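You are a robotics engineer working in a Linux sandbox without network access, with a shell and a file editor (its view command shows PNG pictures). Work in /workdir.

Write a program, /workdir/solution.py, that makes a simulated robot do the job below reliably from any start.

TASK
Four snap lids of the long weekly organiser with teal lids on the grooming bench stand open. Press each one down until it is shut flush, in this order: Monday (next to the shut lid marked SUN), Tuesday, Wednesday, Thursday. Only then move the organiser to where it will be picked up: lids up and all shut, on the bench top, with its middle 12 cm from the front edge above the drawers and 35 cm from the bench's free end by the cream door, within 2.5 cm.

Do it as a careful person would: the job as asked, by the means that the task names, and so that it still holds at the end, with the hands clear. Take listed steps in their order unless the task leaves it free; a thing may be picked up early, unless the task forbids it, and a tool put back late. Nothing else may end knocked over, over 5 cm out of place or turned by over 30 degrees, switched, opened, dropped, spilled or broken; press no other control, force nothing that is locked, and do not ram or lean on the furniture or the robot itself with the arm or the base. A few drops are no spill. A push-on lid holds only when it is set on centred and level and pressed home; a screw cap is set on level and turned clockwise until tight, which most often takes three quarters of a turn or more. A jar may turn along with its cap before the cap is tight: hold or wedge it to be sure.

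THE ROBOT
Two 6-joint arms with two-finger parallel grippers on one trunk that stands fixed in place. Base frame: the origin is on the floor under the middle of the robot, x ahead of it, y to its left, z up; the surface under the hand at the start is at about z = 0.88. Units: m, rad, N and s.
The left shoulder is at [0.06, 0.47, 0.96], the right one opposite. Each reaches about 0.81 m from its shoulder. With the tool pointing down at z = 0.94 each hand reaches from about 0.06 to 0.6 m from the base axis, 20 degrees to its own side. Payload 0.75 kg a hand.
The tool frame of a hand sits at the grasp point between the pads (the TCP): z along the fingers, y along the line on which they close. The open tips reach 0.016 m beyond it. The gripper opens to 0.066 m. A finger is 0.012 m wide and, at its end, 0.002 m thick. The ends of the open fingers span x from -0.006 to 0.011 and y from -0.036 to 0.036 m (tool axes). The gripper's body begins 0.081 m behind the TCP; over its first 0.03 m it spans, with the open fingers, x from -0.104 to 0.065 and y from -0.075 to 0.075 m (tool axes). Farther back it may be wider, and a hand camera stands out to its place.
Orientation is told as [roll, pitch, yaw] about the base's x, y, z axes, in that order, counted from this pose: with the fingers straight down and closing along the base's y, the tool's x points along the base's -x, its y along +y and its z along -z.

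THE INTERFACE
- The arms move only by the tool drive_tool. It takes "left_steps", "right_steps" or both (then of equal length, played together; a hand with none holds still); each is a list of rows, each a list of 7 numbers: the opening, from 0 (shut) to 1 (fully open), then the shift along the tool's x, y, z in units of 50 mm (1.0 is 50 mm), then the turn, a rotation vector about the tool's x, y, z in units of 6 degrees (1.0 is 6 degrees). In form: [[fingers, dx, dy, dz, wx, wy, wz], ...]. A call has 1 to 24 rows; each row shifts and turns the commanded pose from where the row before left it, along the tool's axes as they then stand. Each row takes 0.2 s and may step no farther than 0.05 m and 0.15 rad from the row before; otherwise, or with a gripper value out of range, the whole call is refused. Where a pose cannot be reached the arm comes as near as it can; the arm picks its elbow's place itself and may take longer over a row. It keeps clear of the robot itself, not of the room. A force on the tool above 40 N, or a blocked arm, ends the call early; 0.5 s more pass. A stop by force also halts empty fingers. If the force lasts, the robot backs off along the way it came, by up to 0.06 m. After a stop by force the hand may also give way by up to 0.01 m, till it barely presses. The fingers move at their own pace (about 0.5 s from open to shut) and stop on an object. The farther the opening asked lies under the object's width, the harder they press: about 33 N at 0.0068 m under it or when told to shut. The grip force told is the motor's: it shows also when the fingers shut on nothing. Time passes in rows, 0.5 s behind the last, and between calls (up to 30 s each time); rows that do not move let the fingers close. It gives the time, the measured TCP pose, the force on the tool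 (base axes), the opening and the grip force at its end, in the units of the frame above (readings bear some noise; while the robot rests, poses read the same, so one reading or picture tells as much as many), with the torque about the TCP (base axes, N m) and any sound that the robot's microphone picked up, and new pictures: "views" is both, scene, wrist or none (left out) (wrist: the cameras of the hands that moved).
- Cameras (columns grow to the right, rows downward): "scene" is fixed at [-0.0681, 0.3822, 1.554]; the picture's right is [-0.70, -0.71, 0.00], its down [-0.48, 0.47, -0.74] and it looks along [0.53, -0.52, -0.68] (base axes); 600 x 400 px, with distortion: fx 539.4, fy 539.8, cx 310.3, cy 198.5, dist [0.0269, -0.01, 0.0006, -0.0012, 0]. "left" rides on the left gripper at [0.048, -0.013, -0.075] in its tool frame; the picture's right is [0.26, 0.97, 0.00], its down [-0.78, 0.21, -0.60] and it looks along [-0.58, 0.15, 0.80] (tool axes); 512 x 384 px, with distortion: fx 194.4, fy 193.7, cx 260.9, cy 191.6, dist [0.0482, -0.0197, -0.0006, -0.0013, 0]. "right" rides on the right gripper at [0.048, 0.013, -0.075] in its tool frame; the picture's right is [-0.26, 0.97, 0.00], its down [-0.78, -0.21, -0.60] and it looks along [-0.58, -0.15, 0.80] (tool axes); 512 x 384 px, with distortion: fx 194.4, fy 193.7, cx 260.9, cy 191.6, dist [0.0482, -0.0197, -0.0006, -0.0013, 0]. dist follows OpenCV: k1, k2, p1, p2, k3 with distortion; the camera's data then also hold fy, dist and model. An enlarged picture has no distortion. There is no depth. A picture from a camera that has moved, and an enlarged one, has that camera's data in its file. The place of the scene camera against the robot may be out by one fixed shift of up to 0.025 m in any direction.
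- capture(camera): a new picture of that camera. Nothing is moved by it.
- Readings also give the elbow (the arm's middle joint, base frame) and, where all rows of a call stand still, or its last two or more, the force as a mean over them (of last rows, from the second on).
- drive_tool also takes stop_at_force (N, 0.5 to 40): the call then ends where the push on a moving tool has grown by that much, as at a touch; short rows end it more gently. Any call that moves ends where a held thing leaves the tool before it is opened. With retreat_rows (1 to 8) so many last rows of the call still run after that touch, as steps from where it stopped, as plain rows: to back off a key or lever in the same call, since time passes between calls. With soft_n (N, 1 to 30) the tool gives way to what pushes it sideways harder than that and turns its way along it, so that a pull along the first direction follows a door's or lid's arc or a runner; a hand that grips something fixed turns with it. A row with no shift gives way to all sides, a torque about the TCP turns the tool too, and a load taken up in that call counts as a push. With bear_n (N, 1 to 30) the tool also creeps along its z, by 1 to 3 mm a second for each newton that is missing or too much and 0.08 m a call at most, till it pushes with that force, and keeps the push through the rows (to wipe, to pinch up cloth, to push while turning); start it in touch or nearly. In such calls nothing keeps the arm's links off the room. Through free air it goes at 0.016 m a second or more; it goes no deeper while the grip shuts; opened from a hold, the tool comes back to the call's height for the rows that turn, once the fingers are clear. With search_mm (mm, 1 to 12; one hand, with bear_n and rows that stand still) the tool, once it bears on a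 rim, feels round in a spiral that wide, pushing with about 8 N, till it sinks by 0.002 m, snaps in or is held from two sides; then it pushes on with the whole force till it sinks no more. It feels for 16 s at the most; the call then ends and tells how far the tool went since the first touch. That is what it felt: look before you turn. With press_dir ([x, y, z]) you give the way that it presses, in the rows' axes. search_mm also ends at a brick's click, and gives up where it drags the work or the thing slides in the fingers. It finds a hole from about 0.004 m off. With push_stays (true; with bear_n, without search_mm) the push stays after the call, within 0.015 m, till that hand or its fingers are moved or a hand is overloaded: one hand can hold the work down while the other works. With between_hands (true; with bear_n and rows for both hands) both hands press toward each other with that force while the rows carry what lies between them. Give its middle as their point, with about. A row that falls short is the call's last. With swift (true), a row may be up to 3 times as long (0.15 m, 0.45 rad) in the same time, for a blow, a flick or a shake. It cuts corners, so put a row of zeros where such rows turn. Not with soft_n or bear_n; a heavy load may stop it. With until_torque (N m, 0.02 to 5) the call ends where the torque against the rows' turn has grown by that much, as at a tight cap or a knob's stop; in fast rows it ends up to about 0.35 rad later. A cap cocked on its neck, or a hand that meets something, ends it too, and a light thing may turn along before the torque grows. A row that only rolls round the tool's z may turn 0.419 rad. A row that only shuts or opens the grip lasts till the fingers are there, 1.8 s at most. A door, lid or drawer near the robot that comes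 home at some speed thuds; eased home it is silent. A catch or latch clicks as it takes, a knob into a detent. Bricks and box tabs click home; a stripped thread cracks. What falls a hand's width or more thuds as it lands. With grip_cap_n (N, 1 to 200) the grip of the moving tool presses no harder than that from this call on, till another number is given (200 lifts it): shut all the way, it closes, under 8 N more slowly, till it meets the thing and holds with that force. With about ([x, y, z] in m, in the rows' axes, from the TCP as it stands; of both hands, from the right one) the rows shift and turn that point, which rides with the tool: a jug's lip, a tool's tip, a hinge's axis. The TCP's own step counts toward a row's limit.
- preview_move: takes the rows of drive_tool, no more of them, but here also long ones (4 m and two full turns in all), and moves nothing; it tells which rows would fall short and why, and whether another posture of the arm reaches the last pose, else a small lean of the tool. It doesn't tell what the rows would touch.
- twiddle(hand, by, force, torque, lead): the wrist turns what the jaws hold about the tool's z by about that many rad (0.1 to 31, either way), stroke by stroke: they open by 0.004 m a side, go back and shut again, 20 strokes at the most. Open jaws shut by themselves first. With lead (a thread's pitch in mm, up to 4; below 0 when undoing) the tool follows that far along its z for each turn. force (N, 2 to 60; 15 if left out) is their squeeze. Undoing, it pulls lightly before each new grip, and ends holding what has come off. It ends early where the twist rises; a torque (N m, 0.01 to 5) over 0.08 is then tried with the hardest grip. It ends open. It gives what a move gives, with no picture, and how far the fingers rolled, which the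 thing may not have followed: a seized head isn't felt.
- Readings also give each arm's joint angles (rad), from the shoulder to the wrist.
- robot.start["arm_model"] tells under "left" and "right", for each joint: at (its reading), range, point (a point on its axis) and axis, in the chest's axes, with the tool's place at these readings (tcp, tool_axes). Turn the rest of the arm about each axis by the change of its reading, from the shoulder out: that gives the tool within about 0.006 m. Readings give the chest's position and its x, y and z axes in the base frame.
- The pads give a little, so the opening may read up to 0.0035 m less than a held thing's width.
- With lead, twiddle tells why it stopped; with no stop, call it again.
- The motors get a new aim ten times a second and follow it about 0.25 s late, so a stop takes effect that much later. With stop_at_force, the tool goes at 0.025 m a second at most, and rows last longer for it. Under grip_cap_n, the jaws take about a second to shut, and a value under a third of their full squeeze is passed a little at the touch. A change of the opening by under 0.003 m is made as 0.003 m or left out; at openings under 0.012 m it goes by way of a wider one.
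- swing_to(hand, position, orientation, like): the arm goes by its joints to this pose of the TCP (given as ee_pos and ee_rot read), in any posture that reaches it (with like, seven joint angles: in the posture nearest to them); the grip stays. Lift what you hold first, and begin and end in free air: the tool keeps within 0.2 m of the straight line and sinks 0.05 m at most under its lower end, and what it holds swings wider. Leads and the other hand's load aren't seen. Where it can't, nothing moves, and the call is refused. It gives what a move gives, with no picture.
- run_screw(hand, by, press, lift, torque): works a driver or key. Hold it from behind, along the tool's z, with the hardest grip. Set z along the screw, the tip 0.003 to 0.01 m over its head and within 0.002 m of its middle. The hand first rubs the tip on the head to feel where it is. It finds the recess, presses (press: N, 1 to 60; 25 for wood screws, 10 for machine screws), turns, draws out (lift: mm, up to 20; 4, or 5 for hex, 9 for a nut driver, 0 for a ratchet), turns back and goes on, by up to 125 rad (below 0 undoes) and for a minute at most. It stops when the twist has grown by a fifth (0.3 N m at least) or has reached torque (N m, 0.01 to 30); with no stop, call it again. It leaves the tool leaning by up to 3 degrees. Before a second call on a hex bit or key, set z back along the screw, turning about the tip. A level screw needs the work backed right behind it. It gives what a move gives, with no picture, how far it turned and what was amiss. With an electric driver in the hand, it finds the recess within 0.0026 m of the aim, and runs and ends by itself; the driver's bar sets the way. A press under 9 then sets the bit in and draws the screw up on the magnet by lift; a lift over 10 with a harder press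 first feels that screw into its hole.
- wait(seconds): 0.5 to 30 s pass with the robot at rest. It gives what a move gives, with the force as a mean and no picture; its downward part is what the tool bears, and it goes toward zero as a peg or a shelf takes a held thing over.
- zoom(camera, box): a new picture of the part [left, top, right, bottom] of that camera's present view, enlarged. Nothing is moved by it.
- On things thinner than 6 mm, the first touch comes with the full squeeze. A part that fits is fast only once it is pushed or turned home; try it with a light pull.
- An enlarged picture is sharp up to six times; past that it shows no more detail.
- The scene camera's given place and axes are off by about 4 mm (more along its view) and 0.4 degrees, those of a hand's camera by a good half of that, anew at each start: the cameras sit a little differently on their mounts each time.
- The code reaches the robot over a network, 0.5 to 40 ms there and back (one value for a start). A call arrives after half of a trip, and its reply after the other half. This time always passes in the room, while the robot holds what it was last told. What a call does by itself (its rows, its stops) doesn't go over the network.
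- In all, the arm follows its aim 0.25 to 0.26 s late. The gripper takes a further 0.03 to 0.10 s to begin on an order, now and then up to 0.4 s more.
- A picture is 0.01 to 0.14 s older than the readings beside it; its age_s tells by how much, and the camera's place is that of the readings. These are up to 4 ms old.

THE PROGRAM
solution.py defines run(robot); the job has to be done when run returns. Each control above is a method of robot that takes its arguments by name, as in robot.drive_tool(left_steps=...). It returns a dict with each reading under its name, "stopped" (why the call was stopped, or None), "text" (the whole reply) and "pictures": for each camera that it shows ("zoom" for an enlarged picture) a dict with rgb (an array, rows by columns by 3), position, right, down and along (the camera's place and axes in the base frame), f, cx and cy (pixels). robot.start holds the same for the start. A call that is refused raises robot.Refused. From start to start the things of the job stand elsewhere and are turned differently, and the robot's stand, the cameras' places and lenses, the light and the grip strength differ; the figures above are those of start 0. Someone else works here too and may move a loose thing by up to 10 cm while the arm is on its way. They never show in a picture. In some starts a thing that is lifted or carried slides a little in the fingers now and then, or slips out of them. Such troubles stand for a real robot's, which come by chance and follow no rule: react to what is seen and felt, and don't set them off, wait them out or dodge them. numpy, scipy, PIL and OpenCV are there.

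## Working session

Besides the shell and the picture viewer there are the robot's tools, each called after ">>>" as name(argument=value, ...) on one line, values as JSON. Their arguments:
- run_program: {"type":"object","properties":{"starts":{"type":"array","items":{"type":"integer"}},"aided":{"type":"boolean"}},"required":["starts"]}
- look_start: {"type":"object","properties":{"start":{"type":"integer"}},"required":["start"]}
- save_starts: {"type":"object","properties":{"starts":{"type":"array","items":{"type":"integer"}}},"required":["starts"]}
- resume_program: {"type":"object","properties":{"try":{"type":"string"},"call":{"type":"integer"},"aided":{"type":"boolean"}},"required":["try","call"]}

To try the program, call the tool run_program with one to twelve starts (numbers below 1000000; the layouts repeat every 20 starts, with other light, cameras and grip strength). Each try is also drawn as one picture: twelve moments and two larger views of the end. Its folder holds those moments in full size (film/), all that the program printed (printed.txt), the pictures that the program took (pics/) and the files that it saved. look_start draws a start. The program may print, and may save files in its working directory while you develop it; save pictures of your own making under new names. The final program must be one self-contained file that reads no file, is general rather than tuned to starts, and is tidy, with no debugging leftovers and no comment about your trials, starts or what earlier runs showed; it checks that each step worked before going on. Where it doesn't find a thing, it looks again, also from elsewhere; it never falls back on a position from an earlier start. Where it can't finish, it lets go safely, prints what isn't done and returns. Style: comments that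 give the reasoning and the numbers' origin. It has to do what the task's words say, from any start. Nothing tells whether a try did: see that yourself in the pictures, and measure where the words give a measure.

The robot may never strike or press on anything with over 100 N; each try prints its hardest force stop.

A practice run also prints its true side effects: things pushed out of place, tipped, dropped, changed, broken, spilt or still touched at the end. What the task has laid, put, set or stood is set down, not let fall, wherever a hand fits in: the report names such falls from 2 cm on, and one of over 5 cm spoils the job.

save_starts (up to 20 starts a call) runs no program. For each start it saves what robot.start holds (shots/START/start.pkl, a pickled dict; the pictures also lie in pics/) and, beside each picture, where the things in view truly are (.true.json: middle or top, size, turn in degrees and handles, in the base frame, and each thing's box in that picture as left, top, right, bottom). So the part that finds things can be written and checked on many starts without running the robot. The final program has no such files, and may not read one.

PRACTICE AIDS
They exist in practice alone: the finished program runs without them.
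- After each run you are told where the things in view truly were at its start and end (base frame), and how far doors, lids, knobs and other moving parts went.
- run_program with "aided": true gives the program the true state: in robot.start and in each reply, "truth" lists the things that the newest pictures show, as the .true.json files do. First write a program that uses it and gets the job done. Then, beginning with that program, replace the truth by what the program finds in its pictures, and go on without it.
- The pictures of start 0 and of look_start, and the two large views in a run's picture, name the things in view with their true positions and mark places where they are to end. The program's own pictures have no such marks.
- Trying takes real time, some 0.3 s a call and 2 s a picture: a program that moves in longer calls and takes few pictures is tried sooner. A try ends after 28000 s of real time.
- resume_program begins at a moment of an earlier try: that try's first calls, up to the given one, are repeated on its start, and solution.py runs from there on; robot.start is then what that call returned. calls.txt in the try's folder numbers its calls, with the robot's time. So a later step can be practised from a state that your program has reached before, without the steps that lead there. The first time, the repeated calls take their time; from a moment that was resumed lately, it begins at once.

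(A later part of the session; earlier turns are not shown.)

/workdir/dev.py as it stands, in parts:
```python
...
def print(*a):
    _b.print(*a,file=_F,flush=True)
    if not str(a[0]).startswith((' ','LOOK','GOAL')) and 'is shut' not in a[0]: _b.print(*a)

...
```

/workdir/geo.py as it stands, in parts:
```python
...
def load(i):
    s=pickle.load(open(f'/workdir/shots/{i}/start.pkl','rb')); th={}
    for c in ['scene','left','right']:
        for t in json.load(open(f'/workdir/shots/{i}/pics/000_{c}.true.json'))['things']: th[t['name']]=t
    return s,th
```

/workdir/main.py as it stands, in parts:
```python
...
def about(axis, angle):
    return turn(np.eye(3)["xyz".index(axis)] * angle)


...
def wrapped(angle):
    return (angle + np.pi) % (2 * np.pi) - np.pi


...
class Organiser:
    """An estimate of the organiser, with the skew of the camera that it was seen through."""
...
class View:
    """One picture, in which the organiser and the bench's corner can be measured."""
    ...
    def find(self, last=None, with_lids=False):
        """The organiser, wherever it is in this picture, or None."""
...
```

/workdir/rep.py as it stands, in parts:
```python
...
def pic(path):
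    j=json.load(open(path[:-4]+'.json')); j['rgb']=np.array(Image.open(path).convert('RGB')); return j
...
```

```bash
cd /workdir && cat dev.py; echo ------; cat mk2.py; echo ------; cat fs.py; echo -----; cat rp3.py; echo ----; cat rep.py; echo ----; cat summ.py; ls; ls runs
```

```text
# ---- dev harness ----
import pickle as _pk
np.set_printoptions(linewidth=200,suppress=True)
_LOG=[]; _T={}
import builtins as _b
_F=open('dev.txt','w')
def print(*a):
    _b.print(*a,file=_F,flush=True)
    if not str(a[0]).startswith((' ','LOOK','GOAL')) and 'is shut' not in a[0]: _b.print(*a)

def _tr(r):
    for x in r.get('truth') or []: _T[x['name']]=x
def _true():
    o=_T.get('pill organiser')
    if not o: return None
    return Organiser(np.array(o['centre'])-[0,0,0.011],np.radians(o['yaw']+90),np.radians([_T.get(f'pill organiser {d.lower()} lid',{}).get('now',0) for d in DAYS]))
def _cmp(b):
    t=_true()
    if b is None: return 'None'
    s=f"skew {np.degrees(b.skew).round(1)} lids {np.degrees(b.lids).round(1)}"
    if t: s=f"d {((b.place-t.place)*1e3).round(1)} {np.degrees(b.yaw-t.yaw):.1f} "+s+f" TRUE {t.place.round(3)} {np.degrees(t.yaw):.0f} tilt {_T['pill organiser']['tilt']} {np.degrees(t.lids).round(1)[1:5]}"
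    else: s=f"{b.place.round(3)} {np.degrees(b.yaw):.1f} "+s
    return s
_read=Arm.read
def _rd(s,r):
    _read(s,r); _tr(r); _LOG.append((s.side,r,s.skew.copy()))
    ex=[l for l in r['text'].split('\n') if not l.startswith(('left_','right_','chest','time_s','left joints','right joints','pictures','stops so far'))]
    if ex or r['stopped']: print('      !',r['time_s'],r['stopped'],ex,s.force)
Arm.read=_rd
_mv=Arm.move
def _m(s,tips,rot,**k):
    ok=_mv(s,tips,rot,**k); print(f"    mv {s.side[0]} t{s.reply['time_s']} {np.atleast_2d(tips)[-1].round(3)} err {((s.tip-np.atleast_2d(tips)[-1])*1e3).round(1)} F {s.force} op {s.opening} q0 {s.q[0]*1e3:.0f} a-q {((s.aim-s.q)*1e3).round().astype(int)} lag {(s.lag[:3].ravel()*1e3).round().astype(int)}",'' if ok else 'FAIL')
    if s.holding() and s.tip[2]<0.93 and _T:
        r=s.robot.capture(camera=s.side); _tr(r); o=_T['pill organiser']
        print('      HELD',o['centre'],'yaw',o['yaw'],'tilt',o['tilt'],'tip',s.tip.round(4),'sun',_T.get('pill organiser sunday lid',{}).get('centre'),'sat',_T.get('pill organiser saturday lid',{}).get('centre'))
    return ok
Arm.move=_m
_lk=Job.look
def _l(s,arm,tip,rot,*a,**k):
    v=_lk(s,arm,tip,rot,*a,**k); print(f"LOOK {arm.side[0]} t{arm.reply['time_s']} lean {np.degrees(np.arccos(-rot[2,2])):.0f}",_cmp(s.box),'' if v else 'SEARCHED'); return v
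Job.look=_l
_rf=View.refine
def _r(s,box,lid_sd,tilt_sd=None):
    b=_rf(s,box,lid_sd,tilt_sd)
    if tilt_sd: print('  NEAR',b and ((b.place-box.place)*1e3).round(1),'|',_cmp(b)[:30])
    return b
View.refine=_r
_pr=Job.press
def _p(s,arm,c):
    t0=arm.tip; n=len(_LOG); _pr(s,arm,c); print('  PRESS steps',len(_LOG)-n,'F',arm.force,'drift',((arm.tip-t0)*1e3).round(1),'click',arm.clicks>c,'tip',((arm.tip-s.box.place)*1e3).round(1))
Job.press=_p
_fg=Job.find_goal
def _f(s):
    g=_fg(s); print('GOAL',g[0].round(4),np.degrees(g[1]).round(1),'rel',((g[0]-s.box.place)*1e3).round(1)[:2]); return g
Job.find_goal=_f
_ng=Arm.nudge
def _n(s,sh):
    ok=_ng(s,sh); print('      nudge',s.tip.round(4),s.force); return ok
Arm.nudge=_n
_bc=View.bench_corner
def _c(s,box,k):
    c=_bc(s,box,k); print('  CORNER',c and (c[1].round(3),np.degrees(c[2]).round(1),np.degrees(c[0].skew).round(1)),[(lambda e:0 if e is None else len(e))(s.bench_edge(box,o,l)) for o,l in zip(np.array([[-1,0,0],[0,1,0]]),(.16,.07))]); return c
View.bench_corner=_c
_run=run
def run(robot):
    try: _run(robot)
    finally:
        if _T:
            _tr(robot.capture(camera='scene')); t=_true(); print(' END',t.place.round(3),np.degrees(t.yaw).round(),np.degrees(t.lids).round(1))
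        _pk.dump([(a,{k:v for k,v in r.items() if k!='pictures'},c) for a,r,c in _LOG],open('log.pkl','wb'))
------
import sys
open('solution.py','w').write(open('main.py').read()+open('dev.py').read()+open('dev2.py').read().replace("eval(open('/workdir/scen.txt').read()) if 0 else __SCEN__",sys.argv[1]))
------
import numpy as np,cv2,rep,glob,main as M,pickle,types
from main import *
from PIL import Image
np.set_printoptions(suppress=True,precision=3)
ps=sorted(glob.glob('runs/017_start806/pics/*_scene.png')); pr=sorted(glob.glob('runs/017_start806/pics/*_right.png'))[-1]
p=ps[-2]; print(p,pr)
v=View(rep.pic(p)); last=Organiser([.453,-.022,.88],0,np.radians([0,0,0,72.6,72.6,0,0]))
im=rep.pic(p)['rgb'].copy()
for g in list(v.guesses(last.lids))+[last]:
    b,s=v.climb(g); r=v.refine(b,0.003); print(g.place,np.degrees(g.yaw).round(),'->',b.place,np.degrees(b.yaw).round(),round(s),r and (r.place,np.degrees(r.yaw).round()))
t=Organiser([.435,.006,.88],np.radians(-28),last.lids); b,s=v.climb(t); print('true',b.place,s)
b=v.find(last)
m=np.dstack([v.lid_pixels*255]*3).astype(np.uint8)
if b:
  for sh in v.lid_shapes(b): cv2.polylines(m,[cv2.convexHull(sh.astype(np.int32))],True,(255,0,0))
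h=cv2.resize(rep.pic(pr)['rgb'],(533,400))
Image.fromarray(np.hstack([im,m,h])).save('v.png')
-----
import pickle,glob,json,re,numpy as np,types,sys,importlib
from scipy.spatial.transform import Rotation
from multiprocessing import Pool
import rep
M=importlib.import_module(sys.argv[1])
def looks(pattern,test):
    for d in sorted(sum([glob.glob('runs/'+p) for p in pattern.split(',')],[])):
        n=int(d.split('start')[1]); L=pickle.load(open(d+'/log.pkl','rb')); txt=open(d+'/dev.txt').read().split('\n')
        P={s:[(p,json.load(open(p[:-4]+'.json'))) for p in sorted(glob.glob(d+f'/pics/*_{s}.png'))] for s in ('left','right')}
        for l in txt:
            m=re.match(r'LOOK (\w) t(\S+) lean (\d+) d \[(.*?)\] (\S+) skew \[(.*?)\].*TRUE \[(.*?)\] (\S+) tilt \d+ \[(.*?)\]',l)
            if not m or 'SEARCHED' in l: continue
            side='left' if m[1]=='l' else 'right'
            _,r,sk=[e for e in L if e[1]['time_s']==float(m[2])][0]
            R=Rotation.from_euler('xyz',r[side+'_ee_rot']).as_matrix()@M.DOWN; tcp=np.array(r[side+'_ee_pos'])
            cam=tcp+R@[.048,.013 if side=='right' else -.013,-.075]
            p,j=min(P[side],key=lambda e:np.linalg.norm(e[1]['position']-cam))
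            if not test(j): continue
            sk=np.r_[sk[:2],np.radians(rep.vec(m[6]))[2]]
            arm=types.SimpleNamespace(tip=tcp+R@M.TIP,tcp_now=tcp,rot_read=R,opening=r[side+'_opening'],skew=sk)
            yield p,n,arm,rep.vec(m[7]),float(m[8]),np.r_[0,rep.vec(m[9]),0,0]
def one(a):
    (p,n,arm,true,yaw,lids),bleed,gaps=a
    M.BLEED=bleed; M.GAPS=False
    v=M.View(rep.pic(p),arm); box=v.find(M.Organiser(true,np.radians(yaw),np.zeros(7)))
    if box and gaps:
        M.GAPS=True; box=v.refine(box,0.003) 
    if not box: return [np.nan]*6
    c=v.bench_corner(box,6)
    if not c: return [np.nan]*6
    gt=np.r_[np.array(rep.T[n%20])+[-.21,.03],.88]; g=c[1]+M.about('z',c[2])@[.12,-.35,0]
    return [*(((g-c[0].place)-(gt-true))[:2]*1e3),np.degrees(box.skew[1]-c[0].skew[1]),np.degrees(box.skew[0]-c[0].skew[0]),(c[1][2]-.88)*1e3,np.degrees(c[2])]
if __name__=='__main__':
    S=list(looks(sys.argv[2],lambda j:j['position'][2]>1.09 and j['along'][2]<-0.95)); print(len(S))
    res={}
    with Pool() as pool:
        for cfg in eval(sys.argv[3]):
            R=np.array(pool.map(one,[(s,*cfg) for s in S])); res[cfg]=R
            print(cfg,'fail',np.isnan(R[:,0]).sum(),'mean',np.nanmean(R,0).round(1),'sd',np.nanstd(R,0).round(1),'max',np.nanmax(np.abs(R),0).round(1))
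    for i,s in enumerate(S):
        if any(not np.abs(R[i,:2]).max()<6 for R in res.values()): print(s[0][5:],*[R[i,:2].round() for R in res.values()])
----
import pickle,glob,json,re,numpy as np,cv2,importlib,sys,types
from PIL import Image
from scipy.spatial.transform import Rotation
import main as M
T={0:(.58,-.13),1:(.63,-.18),2:(.58,-.18),3:(.58,-.23),4:(.58,-.18),5:(.58,-.18),6:(.63,-.23),7:(.63,-.18),8:(.58,-.23),9:(.58,-.28),10:(.63,-.23),11:(.63,-.28),12:(.58,-.23),13:(.58,-.23),14:(.58,-.18),15:(.58,-.13),16:(.63,-.28),17:(.58,-.18),18:(.58,-.28),19:(.58,-.18)}
def pic(path):
    j=json.load(open(path[:-4]+'.json')); j['rgb']=np.array(Image.open(path).convert('RGB')); return j
def vec(s): return np.array([float(x) for x in s.split()])
def surveys(pattern):
    """yield name, n, view, box (as estimated), true box place, scene picture"""
    for d in sorted(glob.glob('runs/'+pattern)):
        n=int(d.split('start')[1]); L=pickle.load(open(d+'/log.pkl','rb')); txt=open(d+'/dev.txt').read().split('\n')
        P=[(p,json.load(open(p[:-4]+'.json'))) for p in sorted(glob.glob(d+'/pics/*_right.png'))]
        for i,l in enumerate(txt):
            if not l.startswith('GOAL'): continue
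            m=re.match(r'LOOK r t(\S+) lean \d+ d \[(.*?)\] (\S+) skew \[(.*?)\].*TRUE \[(.*?)\] (\S+)',txt[i-1])
            side,r,_=[e for e in L if e[1]['time_s']==float(m[1])][0]
            R=Rotation.from_euler('xyz',r['right_ee_rot']).as_matrix()@M.DOWN; tcp=np.array(r['right_ee_pos'])
            cam=tcp+R@[.048,.013,-.075]
            p=min(P,key=lambda e:np.linalg.norm(e[1]['position']-cam))[0]
            arm=types.SimpleNamespace(tip=tcp+R@M.TIP,tcp_now=tcp,rot_read=R,opening=r['right_opening'],skew=np.radians(vec(m[4])))
            true=vec(m[5]); box=M.Organiser(true+vec(m[2])/1e3,np.radians(float(m[6])+float(m[3])),np.zeros(7),arm.skew)
            v=M.View(pic(p),arm); box=v.refine(box,0.003) or box
            yield p,n,v,box,true,np.r_[np.array(T[n%20])+[-.33,.38],.88]
if __name__=='__main__':
    ims=[]
    for p,n,v,box,true,corner in surveys(sys.argv[1]):
        import time; t0=time.time(); c=v.bench_corner(box); dt=time.time()-t0
        E=[v.bench_edge(box,o) for o in np.array([[-1,0,0],[0,1,0]])]
        if c is None: print(p,'None',list(map(len,E))); err=np.array([99,99])
        else:
            g=c[1]+M.about('z',c[2])@[.12,-.35,0]; gt=corner+[.12,-.35,0]
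            err=((g-c[0].place)-(gt-true))[:2]*1e3; print(p[5:],'rel',err.round(),'abs',((g-gt)*1e3).round(),np.degrees(c[2]).round(1),'skew',np.degrees(box.skew[:2]).round(1),np.degrees(c[0].skew[:2]).round(1),list(map(len,E)),round(dt,1))
        if np.abs(err).max()>float(sys.argv[2]):
            im=pic(p)['rgb'].copy(); im[v.free==0]=im[v.free==0]//2+np.uint8([100,0,0])
            for e in E:
                for q in e: cv2.circle(im,tuple(q.round().astype(int).tolist()),1,(255,0,255))
            ims.append(im)
    ims=ims[:6]
    while len(ims)%3: ims.append(ims[0]*0)
    if ims: Image.fromarray(np.vstack([np.hstack(ims[i:i+3]) for i in range(0,len(ims),3)])).save('v.png')
----
import sys,re,glob,numpy as np
T={0:(.58,-.13),1:(.63,-.18),2:(.58,-.18),3:(.58,-.23),4:(.58,-.18),5:(.58,-.18),6:(.63,-.23),7:(.63,-.18),8:(.58,-.23),9:(.58,-.28),10:(.63,-.23),11:(.63,-.28),12:(.58,-.23),13:(.58,-.23),14:(.58,-.18),15:(.58,-.13),16:(.63,-.28),17:(.58,-.18),18:(.58,-.28),19:(.58,-.18)}
def vec(s): return np.array([float(x) for x in s.split()])
for d in sorted(glob.glob('runs/%s_start*'%sys.argv[1]),key=lambda d:int(d.split('start')[1])):
    n=int(d.split('start')[1]); g=np.array(T[n%20])+[-.21,.03]
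    L=open(d+'/dev.txt').read().split('\n')
    true=None; out=[]; pr=[]; moved=[]
    for l in L:
        m=re.search(r'TRUE \[(.*?)\] (\S+)',l)
        if m:
            t=vec(m[1])
            if true is not None and np.linalg.norm(t-true)>0.02: moved.append(((t-true)[:2]*1e3).round().tolist()+[m[2]])
            true=t
        m=re.match(r'GOAL .* rel \[(.*?)\]',l)
        if m and true is not None: out.append((vec(m[1])-(g-true[:2])*1e3).round().tolist())
        m=re.search(r'PRESS steps (\d+) F \[(.*?)\].*click (\w+)',l)
        if m: pr.append(f"{m[1]}/{vec(m[2])[2]:.0f}{'' if m[3]=='True' else 'X'}")
        m=re.match(r' END \[(.*?)\](.*)',l)
        if m: end=((vec(m[1])[:2]-g)*1e3).round(),m[2]
    print(n,'end',end[0],end[1][:6],'surveyerr',out,'press',pr,'moved',moved,'FAIL',sum('FAIL' in l for l in L),'SEARCH',sum('SEARCHED' in l for l in L),'nocorner',sum('CORNER None' in l for l in L),'looks',sum(l.startswith('LOOK') for l in L))
    for l in L:
        if l.strip().startswith('!') and "None ['heard: click']" not in l: print('     ',l.strip()[:220])
an1.py
an2.py
dev.py
dev2.py
exp.py
exp1.py
exp2.py
exp3.py
exp4.py
exp5.py
fs.py
geo.py
gp.py
gp2.py
gp3.py
lagchk.py
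lib0.py
lib1.py
main.py
mk2.py
movers.py
ov.py
ov2.py
pics
reach.py
rep.py
rp2.py
rp3.py
rp4.py
runs
sc.py
shots
solution.py
start0
summ.py
surv.pkl
t1.py
t2.py
t3.py
v.png
vis.py
002_start1
003_start0
004_start9
005_start8
006_start9
007_start9
008_start9
009_start0
010_start0
010_start1
010_start6
011_start10
011_start11
011_start12
011_start2
011_start3
011_start4
011_start5
011_start7
012_start13
012_start14
012_start15
012_start16
012_start17
012_start18
012_start19
012_start24
012_start28
012_start29
013_start28
014_start108
014_start209
014_start314
014_start424
014_start537
014_start650
015_start700
015_start703
015_start707
015_start711
015_start712
015_start718
016_start314
017_start800
017_start806
017_start809
017_start816
```

```bash
cd /workdir && export OMP_NUM_THREADS=1 && cp main.py main_v17.py && python fs.py && cat dev2.py && cat shots/1000/pics/000_scene.true.json | head -c 1500
```

```text
runs/017_start806/pics/075_scene.png runs/017_start806/pics/071_right.png
[0.47  0.052 0.88 ] 151.0 -> [0.5   0.102 0.857] 148.0 499 (array([0.499, 0.116, 0.898]), np.float64(152.0))
[0.47  0.052 0.88 ] -29.0 -> [ 0.446 -0.011  0.869] -25.0 231 (array([ 0.451, -0.002,  0.895]), np.float64(-28.0))
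[ 0.614 -0.369  0.88 ] 92.0 -> [ 0.855 -0.375  0.88 ] 92.0 0 None
[ 0.614 -0.369  0.88 ] -88.0 -> [ 0.849 -0.423  0.88 ] -88.0 0 None
[ 0.453 -0.022  0.88 ] 0.0 -> [ 0.442 -0.017  0.843] -28.0 317 (array([ 0.451, -0.002,  0.895]), np.float64(-28.0))
true [ 0.443 -0.003  0.887] 265.0000100135803

# ---- dev: displace the organiser with the right hand, leave the job's estimate stale ----
import os as _os, re as _re
# start -> (moment, dx, dy, dyaw deg); moment: lid day, 'goal', 'carry', 'check', 'slip'
SCEN=eval(open('/workdir/scen.txt').read()) if 0 else __SCEN__
def _shove(job,dx,dy,dyaw):
    stale,cal,sk,was=job.box,job.calibrated,job.right.skew.copy(),job.arm
    stale=Organiser(stale.place,stale.yaw,stale.lids.copy(),stale.skew)
    goal=job.box.place+[dx,dy,0]
    off=-0.08 if job.box.lids.max()>0.3 else 0
    job.grip_stance=lambda g,h:(job.right,GRIP_POINT+[0,off,0],25,g)
    print(' SHOVE begin'); _carry(job,goal,job.box.yaw+np.radians(dyaw)); del job.grip_stance
    job.right.rise(0.14)
    job.box,job.calibrated=stale,cal
    if cal and cal[0] is job.right: job.right.skew=sk
    print(' SHOVE end')
_S={}
def _due(job,when):
    if _S and _S['s'][0]==when and not _S.get('done'):
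        _S['done']=True; _shove(job,*_S['s'][1:])
_sl=Job.shut_lid
def _sl2(s,day): _due(s,day); _sl(s,day)
Job.shut_lid=_sl2
_fg2=Job.find_goal
def _fg3(s): _due(s,'goal'); return _fg2(s)
Job.find_goal=_fg3
_carry=Job.carry
def _c2(s,g,h): _due(s,'carry'); _carry(s,g,h)
Job.carry=_c2
_cl=Job.check_lids
def _cl2(s): _due(s,'check'); _cl(s)
Job.check_lids=_cl2
_mv2=Arm.move
def _m2(s,tips,rot,**k):
    if _S and _S['s'][0]=='slip' and not _S.get('done') and s.holding() and k.get('step')==0.01:
        _S['done']=True; mid=(s.tip+np.asarray(tips))/2; _mv2(s,mid,rot,**k)
        s.fingers=1.0; s.hold(4); _mv2(s,s.tip+[0,0,0.035],rot); s.fingers=0.0; s.hold(5); print(' SLIPPED')
        return True
    return _mv2(s,tips,rot,**k)
Arm.move=_m2
_run2=run
def run(robot):
    _tr(robot.start); key=round(_true().place[1],3)
    _S['s']=SCEN[min(SCEN,key=lambda k:abs(k-key))]; print('scenario',_S['s'])
    _run2(robot)
{"time_s": 0.0, "things": [{"name": "pill organiser monday lid", "centre": [0.416, 0.144, 0.928], "handles": [[0.41, 0.144, 0.951]], "moves": "turns", "axis": [0.0, 1.0, 0.0], "pivot": [0.422, 0.144, 0.903], "now": 75.0, "shut_open": [0.0, 120.0], "box": [382, 315, 413, 347]}, {"name": "pill organiser tuesday lid", "centre": [0.416, 0.112, 0.928], "handles": [[0.41, 0.112, 0.951]], "moves": "turns", "axis": [0.0, 1.0, 0.0], "pivot": [0.422, 0.112, 0.903], "now": 75.0, "shut_open": [0.0, 120.0], "box": [357, 309, 387, 341]}, {"name": "pill organiser wednesday lid", "centre": [0.416, 0.08, 0.928], "handles": [[0.41, 0.08, 0.951]], "moves": "turns", "axis": [0.0, 1.0, 0.0], "pivot": [0.422, 0.08, 0.903], "now": 75.0, "shut_open": [0.0, 120.0], "box": [333, 303, 361, 336]}, {"name": "pill organiser thursday lid", "centre": [0.416, 0.048, 0.928], "handles": [[0.41, 0.048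, 0.951]], "moves": "turns", "axis": [0.0, 1.0, 0.0], "pivot": [0.422, 0.048, 0.903], "now": 75.0, "shut_open": [0.0, 120.0], "box": [309, 297, 335, 330]}, {"name": "pill organiser", "centre": [0.399, 0.08, 0.891], "size": [0.224, 0.044, 0.022], "yaw": -90.0, "tilt": 0, "foot_top_z": [0.88, 0.902], "box": [262, 287, 435, 358]}, {"name": "pill organiser saturday lid", "centre": [0.396, -0.016, 0.904], "handles": [[0.372, -0.016, 0.904]], "moves": "turns", "axis": [0.0, 1.0, 0.0], "pivot": [0.421, -0.016, 0.903], "now": -0.0, "shut_open": [0.0, 120.0], "box": [262, 279, 294, 317]}, {"name": "pill organiser friday lid
```

View /workdir/v.png

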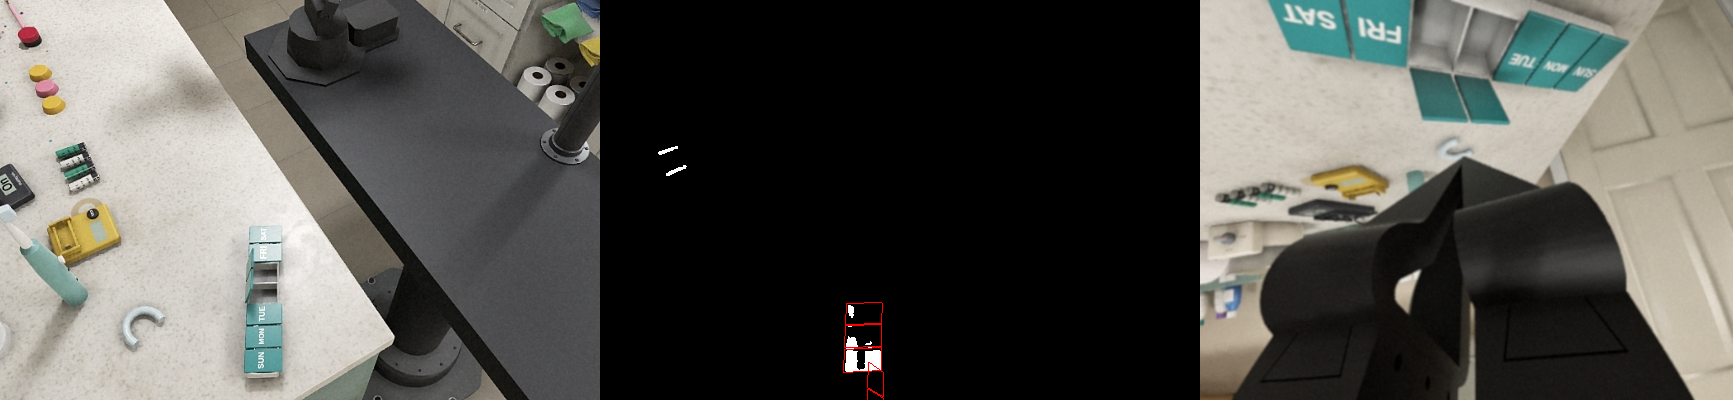

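```bash
cd /workdir && ls runs/017_start806/pics | head -20; cat runs/017_start806/pics/075_scene.json; echo; ls runs/017_start806; head -20 runs/017_start806/calls.txt; python - <<'E'
import pickle
L=pickle.load(open('runs/017_start806/log.pkl','rb'))
print(len(L)); print(L[5][1].keys()); print([ (e[1]['time_s'],len(e[1].get('truth') or [])) for e in L[:30]])
E
```

```text
000_left.json
000_left.png
000_right.json
000_right.png
000_scene.json
000_scene.png
006_left.json
006_left.png
006_scene.json
006_scene.png
008_left.json
008_left.png
010_left.json
010_left.png
020_left.json
020_left.png
022_left.json
022_left.png
025_left.json
025_left.png
{"position": [0.5297, 0.2841, 1.5964], "right": [-0.8636, 0.5041, 0.0], "down": [0.4193, 0.7183, -0.5551], "along": [-0.2799, -0.4794, -0.8318], "f": 501.4, "cx": 310.3, "cy": 198.5, "fy": 501.7, "dist": [0.0269, -0.01, 0.0006, -0.0012, 0], "model": "radial", "age_s": 0.04}
calls.txt
dev.txt
film
film.png
log.pkl
pics
printed.txt
solution.py
1 3.2 s drive_tool
2 3.9 s drive_tool
3 5.8 s drive_tool
4 6.5 s drive_tool
5 7.2 s drive_tool
6 8.8 s drive_tool
7 9.6 s drive_tool
8 11.1 s drive_tool
9 11.9 s drive_tool
10 13.1 s drive_tool
11 15.8 s drive_tool
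12 16.9 s drive_tool
13 17.6 s drive_tool
14 18.4 s drive_tool
15 20.3 s drive_tool
16 21.0 s drive_tool
17 21.7 s drive_tool
18 23.1 s drive_tool
19 23.8 s drive_tool
20 25.6 s drive_tool
59
dict_keys(['stopped', 'text', 'time_s', 'left_ee_pos', 'left_ee_rot', 'left_contact_force', 'left_mean force', 'left_moment', 'left_opening', 'left_grasp_force', 'left_joint angles', 'left_elbow', 'right_ee_pos', 'right_ee_rot', 'right_contact_force', 'right_mean force', 'right_moment', 'right_opening', 'right_grasp_force', 'right_joint angles', 'right_elbow', "left joints allow a turn about the tool's z of", 'chest position', 'chest axes', 'truth'])
[(0.0, 16), (0.0, 16), (3.2, 16), (3.9, 16), (5.8, 16), (6.5, 16), (7.2, 16), (8.8, 16), (9.6, 16), (11.1, 16), (11.9, 16), (13.1, 16), (15.8, 16), (16.9, 16), (17.6, 16), (18.4, 16), (20.3, 16), (21.0, 16), (21.7, 16), (23.1, 16), (23.8, 16), (25.6, 16), (26.3, 16), (27.5, 16), (30.2, 16), (31.1, 16), (31.8, 16), (32.6, 16), (33.3, 16), (34.0, 16)]
```

```bash
cd /workdir && export OMP_NUM_THREADS=1 && cat > mkds.py <<'E'
import pickle,glob,json,re,numpy as np,os
from scipy.spatial.transform import Rotation
import main as M
DS=[]
def true(T):
    o=T.get('pill organiser')
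    if not o: return None
    return (np.array(o['centre'])-[0,0,0.011],np.radians(o['yaw']+90),np.radians([T.get(f'pill organiser {d.lower()} lid',{}).get('now',0) for d in M.DAYS]))
for n in sorted(map(int,os.listdir('shots'))):
    T={x['name']:x for x in json.load(open(f'shots/{n}/pics/000_scene.true.json'))['things']}
    DS.append(dict(path=f'shots/{n}/pics/000_scene.png',kind='first',arm=None,true=true(T),n=n))
for d in sorted(glob.glob('runs/01[0-7]_*')):
    if not os.path.exists(d+'/log.pkl'): continue
    n=int(d.split('start')[1]); L=pickle.load(open(d+'/log.pkl','rb'))
    calls={int(l.split()[0]):(float(l.split()[1]),l.split()[3]) for l in open(d+'/calls.txt') if l[0].isdigit()}
    for p in sorted(glob.glob(d+'/pics/*.png')):
        k,cam=os.path.basename(p)[:-4].split('_'); k=int(k)
        if k==0 or k not in calls: continue
        t,what=calls[k]
        T={}; last=None
        for e in L:
            if e[1]['time_s']<=t+0.051:
                for x in e[1].get('truth') or []: T[x['name']]=x
                last=e
        if cam=='scene':
            if what=='capture': continue
            DS.append(dict(path=p,kind='scene',arm=None,true=true(T),n=n))
        elif what=='drive_tool' and abs(last[1]['time_s']-t)<0.051:
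            side,r,sk=last
            if side!=cam: continue
            R=Rotation.from_euler('xyz',r[side+'_ee_rot']).as_matrix()@M.DOWN; tcp=np.array(r[side+'_ee_pos'])
            arm=dict(tip=tcp+R@M.TIP,tcp_now=tcp,rot_read=R,opening=r[side+'_opening'],skew=sk)
            j=json.load(open(p[:-4]+'.json'))
            tr=true(T)
            near=arm['opening']<0.01 and arm['tip'][2]<0.99 and np.linalg.norm(arm['tip'][:2]-tr[0][:2])<0.12 and (M.about('z',-tr[1])@(arm['tip']-tr[0]))[0]>0.015
            DS.append(dict(path=p,kind='near' if near else 'lid' if arm['opening']<0.01 else 'survey' if j['position'][2]>1.09 else 'hover',arm=arm,true=tr,n=n))
DS.append(dict(path='runs/017_start806/pics/075_scene.png',kind='first',arm=None,true=(np.array([.435,.006,.88]),np.radians(-28),np.radians([0,0,0,72.6,72.6,0,0])),n=806))
pickle.dump(DS,open('ds.pkl','wb'))
import collections; print(collections.Counter(d['kind'] for d in DS))
E
python mkds.py
cat > ev.py <<'E'
"""ev.py module kinds mode [stride]"""
import pickle,sys,importlib,types,numpy as np,collections,time
from multiprocessing import Pool
import rep
M=importlib.import_module(sys.argv[1]); np.set_printoptions(suppress=True,precision=1,linewidth=200)
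def one(a):
    i,d,mode=a
    rng=np.random.default_rng(i)
    arm=d['arm'] and types.SimpleNamespace(**d['arm'])
    p,yaw,lids=d['true']; lids=np.where(lids<0.03,0,lids)
    if mode=='none': last=None if np.allclose(lids,M.LIDS_AS_LEFT,atol=0.2) else M.Organiser([3,3,.88],yaw,lids)
    elif mode=='true': last=M.Organiser(p+np.r_[rng.normal(0,0.008,2),0],yaw+rng.normal(0,0.02),lids)
    else:
        a=rng.uniform(0,6.28); last=M.Organiser(p+rng.uniform(0.02,0.1)*np.r_[np.cos(a),np.sin(a),0],yaw+rng.uniform(-0.5,0.5),lids)
    t0=time.process_time()
    b=M.View(rep.pic(d['path']),arm).find(last,d['kind']=='lid')
    dt=time.process_time()-t0
    if b is None: return 'none',None,dt
    e=np.r_[(b.place-p)*1e3,np.degrees(M.wrapped(b.yaw-yaw)),np.degrees(b.lids-lids)]
    lim=(45,2.5) if arm is None else (28,11)
    return ('ok' if np.linalg.norm(e[:2])<lim[0] and abs(e[3])<lim[1] and np.abs(e[4:]).max()<15 and ((b.lids==0)==(lids==0)).all() else 'WRONG'),e,dt
if __name__=='__main__':
    DS=pickle.load(open('ds.pkl','rb')); stride=int(sys.argv[4]) if len(sys.argv)>4 else 1
    with Pool(2) as pool:
        for kind in sys.argv[2].split(','):
            for mode in sys.argv[3].split(','):
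                S=[(i,d,mode) for i,d in enumerate(DS) if d['kind']==kind][::stride]
                R=pool.map(one,S)
                E=np.array([r[1] for r in R if r[0]=='ok'])
                print(kind,mode,dict(collections.Counter(r[0] for r in R)),'sd',E[:,:4].std(0),'t %.2f'%np.mean([r[2] for r in R]))
                bad=[(s,r) for s,r in zip(S,R) if r[0]!='ok']
                for s,r in [b for b in bad if b[1][0]=='WRONG'][:12]: print('   WRONG',s[0],s[1]['path'],r[1])
                nn=[s[0] for s,r in bad if r[0]=='none']
                if nn: print('   none',nn[:40])
E
time python ev.py main first none,stale; time python ev.py main scene true,stale
```

```text
Counter({'lid': 286, 'hover': 274, 'scene': 176, 'near': 148, 'first': 101, 'survey': 71})
first none {'ok': 99, 'none': 1, 'WRONG': 1} sd [8.1 7.2 5.3 0.4] t 0.20
   WRONG 1055 runs/017_start806/pics/075_scene.png [ 64.1 110.1  17.6 179.6   0.    0.    0.    0.    0.    0.    0. ]
   none [42]
first stale {'ok': 100, 'WRONG': 1} sd [8.1 7.2 5.7 0.4] t 0.25
   WRONG 1055 runs/017_start806/pics/075_scene.png [ 64.1 110.1  17.6 179.6   0.    0.    0.    0.    0.    0.    0. ]
scene true {'none': 21, 'ok': 85, 'WRONG': 70} sd [12.4 11.1 12.   0.7] t 0.19
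   WRONG 115 runs/010_start0/pics/082_scene.png [ 42.3 170.2 -12.6  -0.5   0.    0.    0.    0.    0.    0.    0. ]
   WRONG 131 runs/010_start1/pics/077_scene.png [49.3 66.8 -9.9  3.8  0.   0.   0.   0.   0.   0.   0. ]
   WRONG 133 runs/010_start1/pics/079_scene.png [52.1 69.4 -7.1  4.1  0.   0.   0.   0.   0.   0.   0. ]
   WRONG 151 runs/010_start6/pics/089_scene.png [ 30.2 163.5 -15.3   2.6   0.    0.    0.    0.    0.    0.    0. ]
   WRONG 153 runs/010_start6/pics/091_scene.png [ 30.8 164.1 -13.    2.8   0.    0.    0.    0.    0.    0.    0. ]
   WRONG 172 runs/011_start10/pics/068_scene.png [ 85.8  -6.7 -12.4   3.8   0.    0.    0.    0.    0.    0.    0. ]
   WRONG 179 runs/011_start10/pics/103_scene.png [-78.3  -9.3  -3.7  -4.6   0.    0.    0.    0.    0.    0.    0. ]
   WRONG 196 runs/011_start11/pics/074_scene.png [ 41.1 108.2  13.6   0.9   0.    0.    0.    0.    0.    0.    0. ]
   WRONG 234 runs/011_start2/pics/082_scene.png [ 51.7 112.3  -3.    0.5   0.    0.    0.    0.    0.    0.    0. ]
   WRONG 236 runs/011_start2/pics/084_scene.png [ 47.9 105.4  -5.8   0.1   0.    0.    0.    0.    0.    0.    0. ]
   WRONG 255 runs/011_start3/pics/069_scene.png [53.3 -0.5  2.6  3.6  0.   0.   0.   0.   0.   0.   0. ]
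   WRONG 283 runs/011_start4/pics/106_scene.png [-32.7   5.8  28.2  -2.6   0.    0.    0.    0.    0.    0.    0. ]
   none [101, 135, 156, 184, 242, 354, 372, 375, 391, 411, 422, 435, 516, 601, 634, 662, 853, 856, 880, 909, 945]
scene stale {'none': 23, 'ok': 84, 'WRONG': 69} sd [12.4 11.1 12.   0.7] t 0.19
   WRONG 115 runs/010_start0/pics/082_scene.png [ 42.3 170.2 -12.6  -0.5   0.    0.    0.    0.    0.    0.    0. ]
   WRONG 131 runs/010_start1/pics/077_scene.png [49.3 66.8 -9.9  3.8  0.   0.   0.   0.   0.   0.   0. ]
   WRONG 133 runs/010_start1/pics/079_scene.png [52.1 69.4 -7.1  4.1  0.   0.   0.   0.   0.   0.   0. ]
   WRONG 151 runs/010_start6/pics/089_scene.png [ 30.2 163.5 -15.3   2.6   0.    0.    0.    0.    0.    0.    0. ]
   WRONG 153 runs/010_start6/pics/091_scene.png [ 30.8 164.1 -13.    2.8   0.    0.    0.    0.    0.    0.    0. ]
   WRONG 172 runs/011_start10/pics/068_scene.png [ 85.8  -6.7 -12.4   3.8   0.    0.    0.    0.    0.    0.    0. ]
   WRONG 179 runs/011_start10/pics/103_scene.png [-78.3  -9.3  -3.7  -4.6   0.    0.    0.    0.    0.    0.    0. ]
   WRONG 196 runs/011_start11/pics/074_scene.png [ 41.1 108.2  13.6   0.9   0.    0.    0.    0.    0.    0.    0. ]
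   WRONG 234 runs/011_start2/pics/082_scene.png [ 51.7 112.3  -3.    0.5   0.    0.    0.    0.    0.    0.    0. ]
   WRONG 236 runs/011_start2/pics/084_scene.png [ 47.9 105.4  -5.8   0.1   0.    0.    0.    0.    0.    0.    0. ]
   WRONG 255 runs/011_start3/pics/069_scene.png [53.3 -0.5  2.6  3.6  0.   0.   0.   0.   0.   0.   0. ]
   WRONG 283 runs/011_start4/pics/106_scene.png [-32.7   5.8  28.2  -2.6   0.    0.    0.    0.    0.    0.    0. ]
   none [101, 135, 156, 184, 242, 354, 372, 375, 391, 411, 422, 435, 516, 601, 634, 647, 662, 853, 856, 880, 909, 945, 988]
real	0m24.975s
user	0m45.656s
sys	0m0.273s

real	0m35.307s
user	1m7.940s
sys	0m0.341s
```

```bash
cd /workdir && ls runs/010_start0/pics | grep png | tr '\n' ' '; grep -n "LOOK\|NEAR" runs/010_start0/dev.txt | cut -c1-60; sed -n '3,8p;70,90p' runs/010_start0/calls.txt | tr '\n' ';'
```

```text
000_left.png 000_right.png 000_scene.png 006_left.png 006_scene.png 008_left.png 010_left.png 019_left.png 021_left.png 023_left.png 038_left.png 040_left.png 042_left.png 059_left.png 062_left.png 064_left.png 072_left.png 080_right.png 080_scene.png 082_right.png 082_scene.png 084_right.png 087_right.png 094_right.png 094_scene.png 096_right.png 096_scene.png 098_right.png 098_scene.png 100_right.png 100_scene.png 107_right.png 107_scene.png 3 6.7 s drive_tool;4 7.5 s drive_tool;5 8.3 s drive_tool;6 9.9 s drive_tool;7 10.6 s drive_tool;8 12.2 s drive_tool;70 87.6 s drive_tool;71 88.3 s drive_tool;72 89.2 s drive_tool;73 89.9 s drive_tool;74 90.7 s drive_tool;75 92.1 s drive_tool;76 94.0 s drive_tool;77 97.2 s drive_tool;78 98.7 s drive_tool;79 99.4 s drive_tool;80 100.6 s drive_tool;81 101.3 s drive_tool;82 105.4 s drive_tool;83 106.2 s drive_tool;84 108.1 s drive_tool;85 108.8 s drive_tool;86 110.4 s drive_tool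;87 111.9 s drive_tool;88 114.0 s drive_tool;89 119.0 s drive_tool;90 119.9 s drive_tool;grep: runs/010_start0/dev.txt: No such file or directory
```

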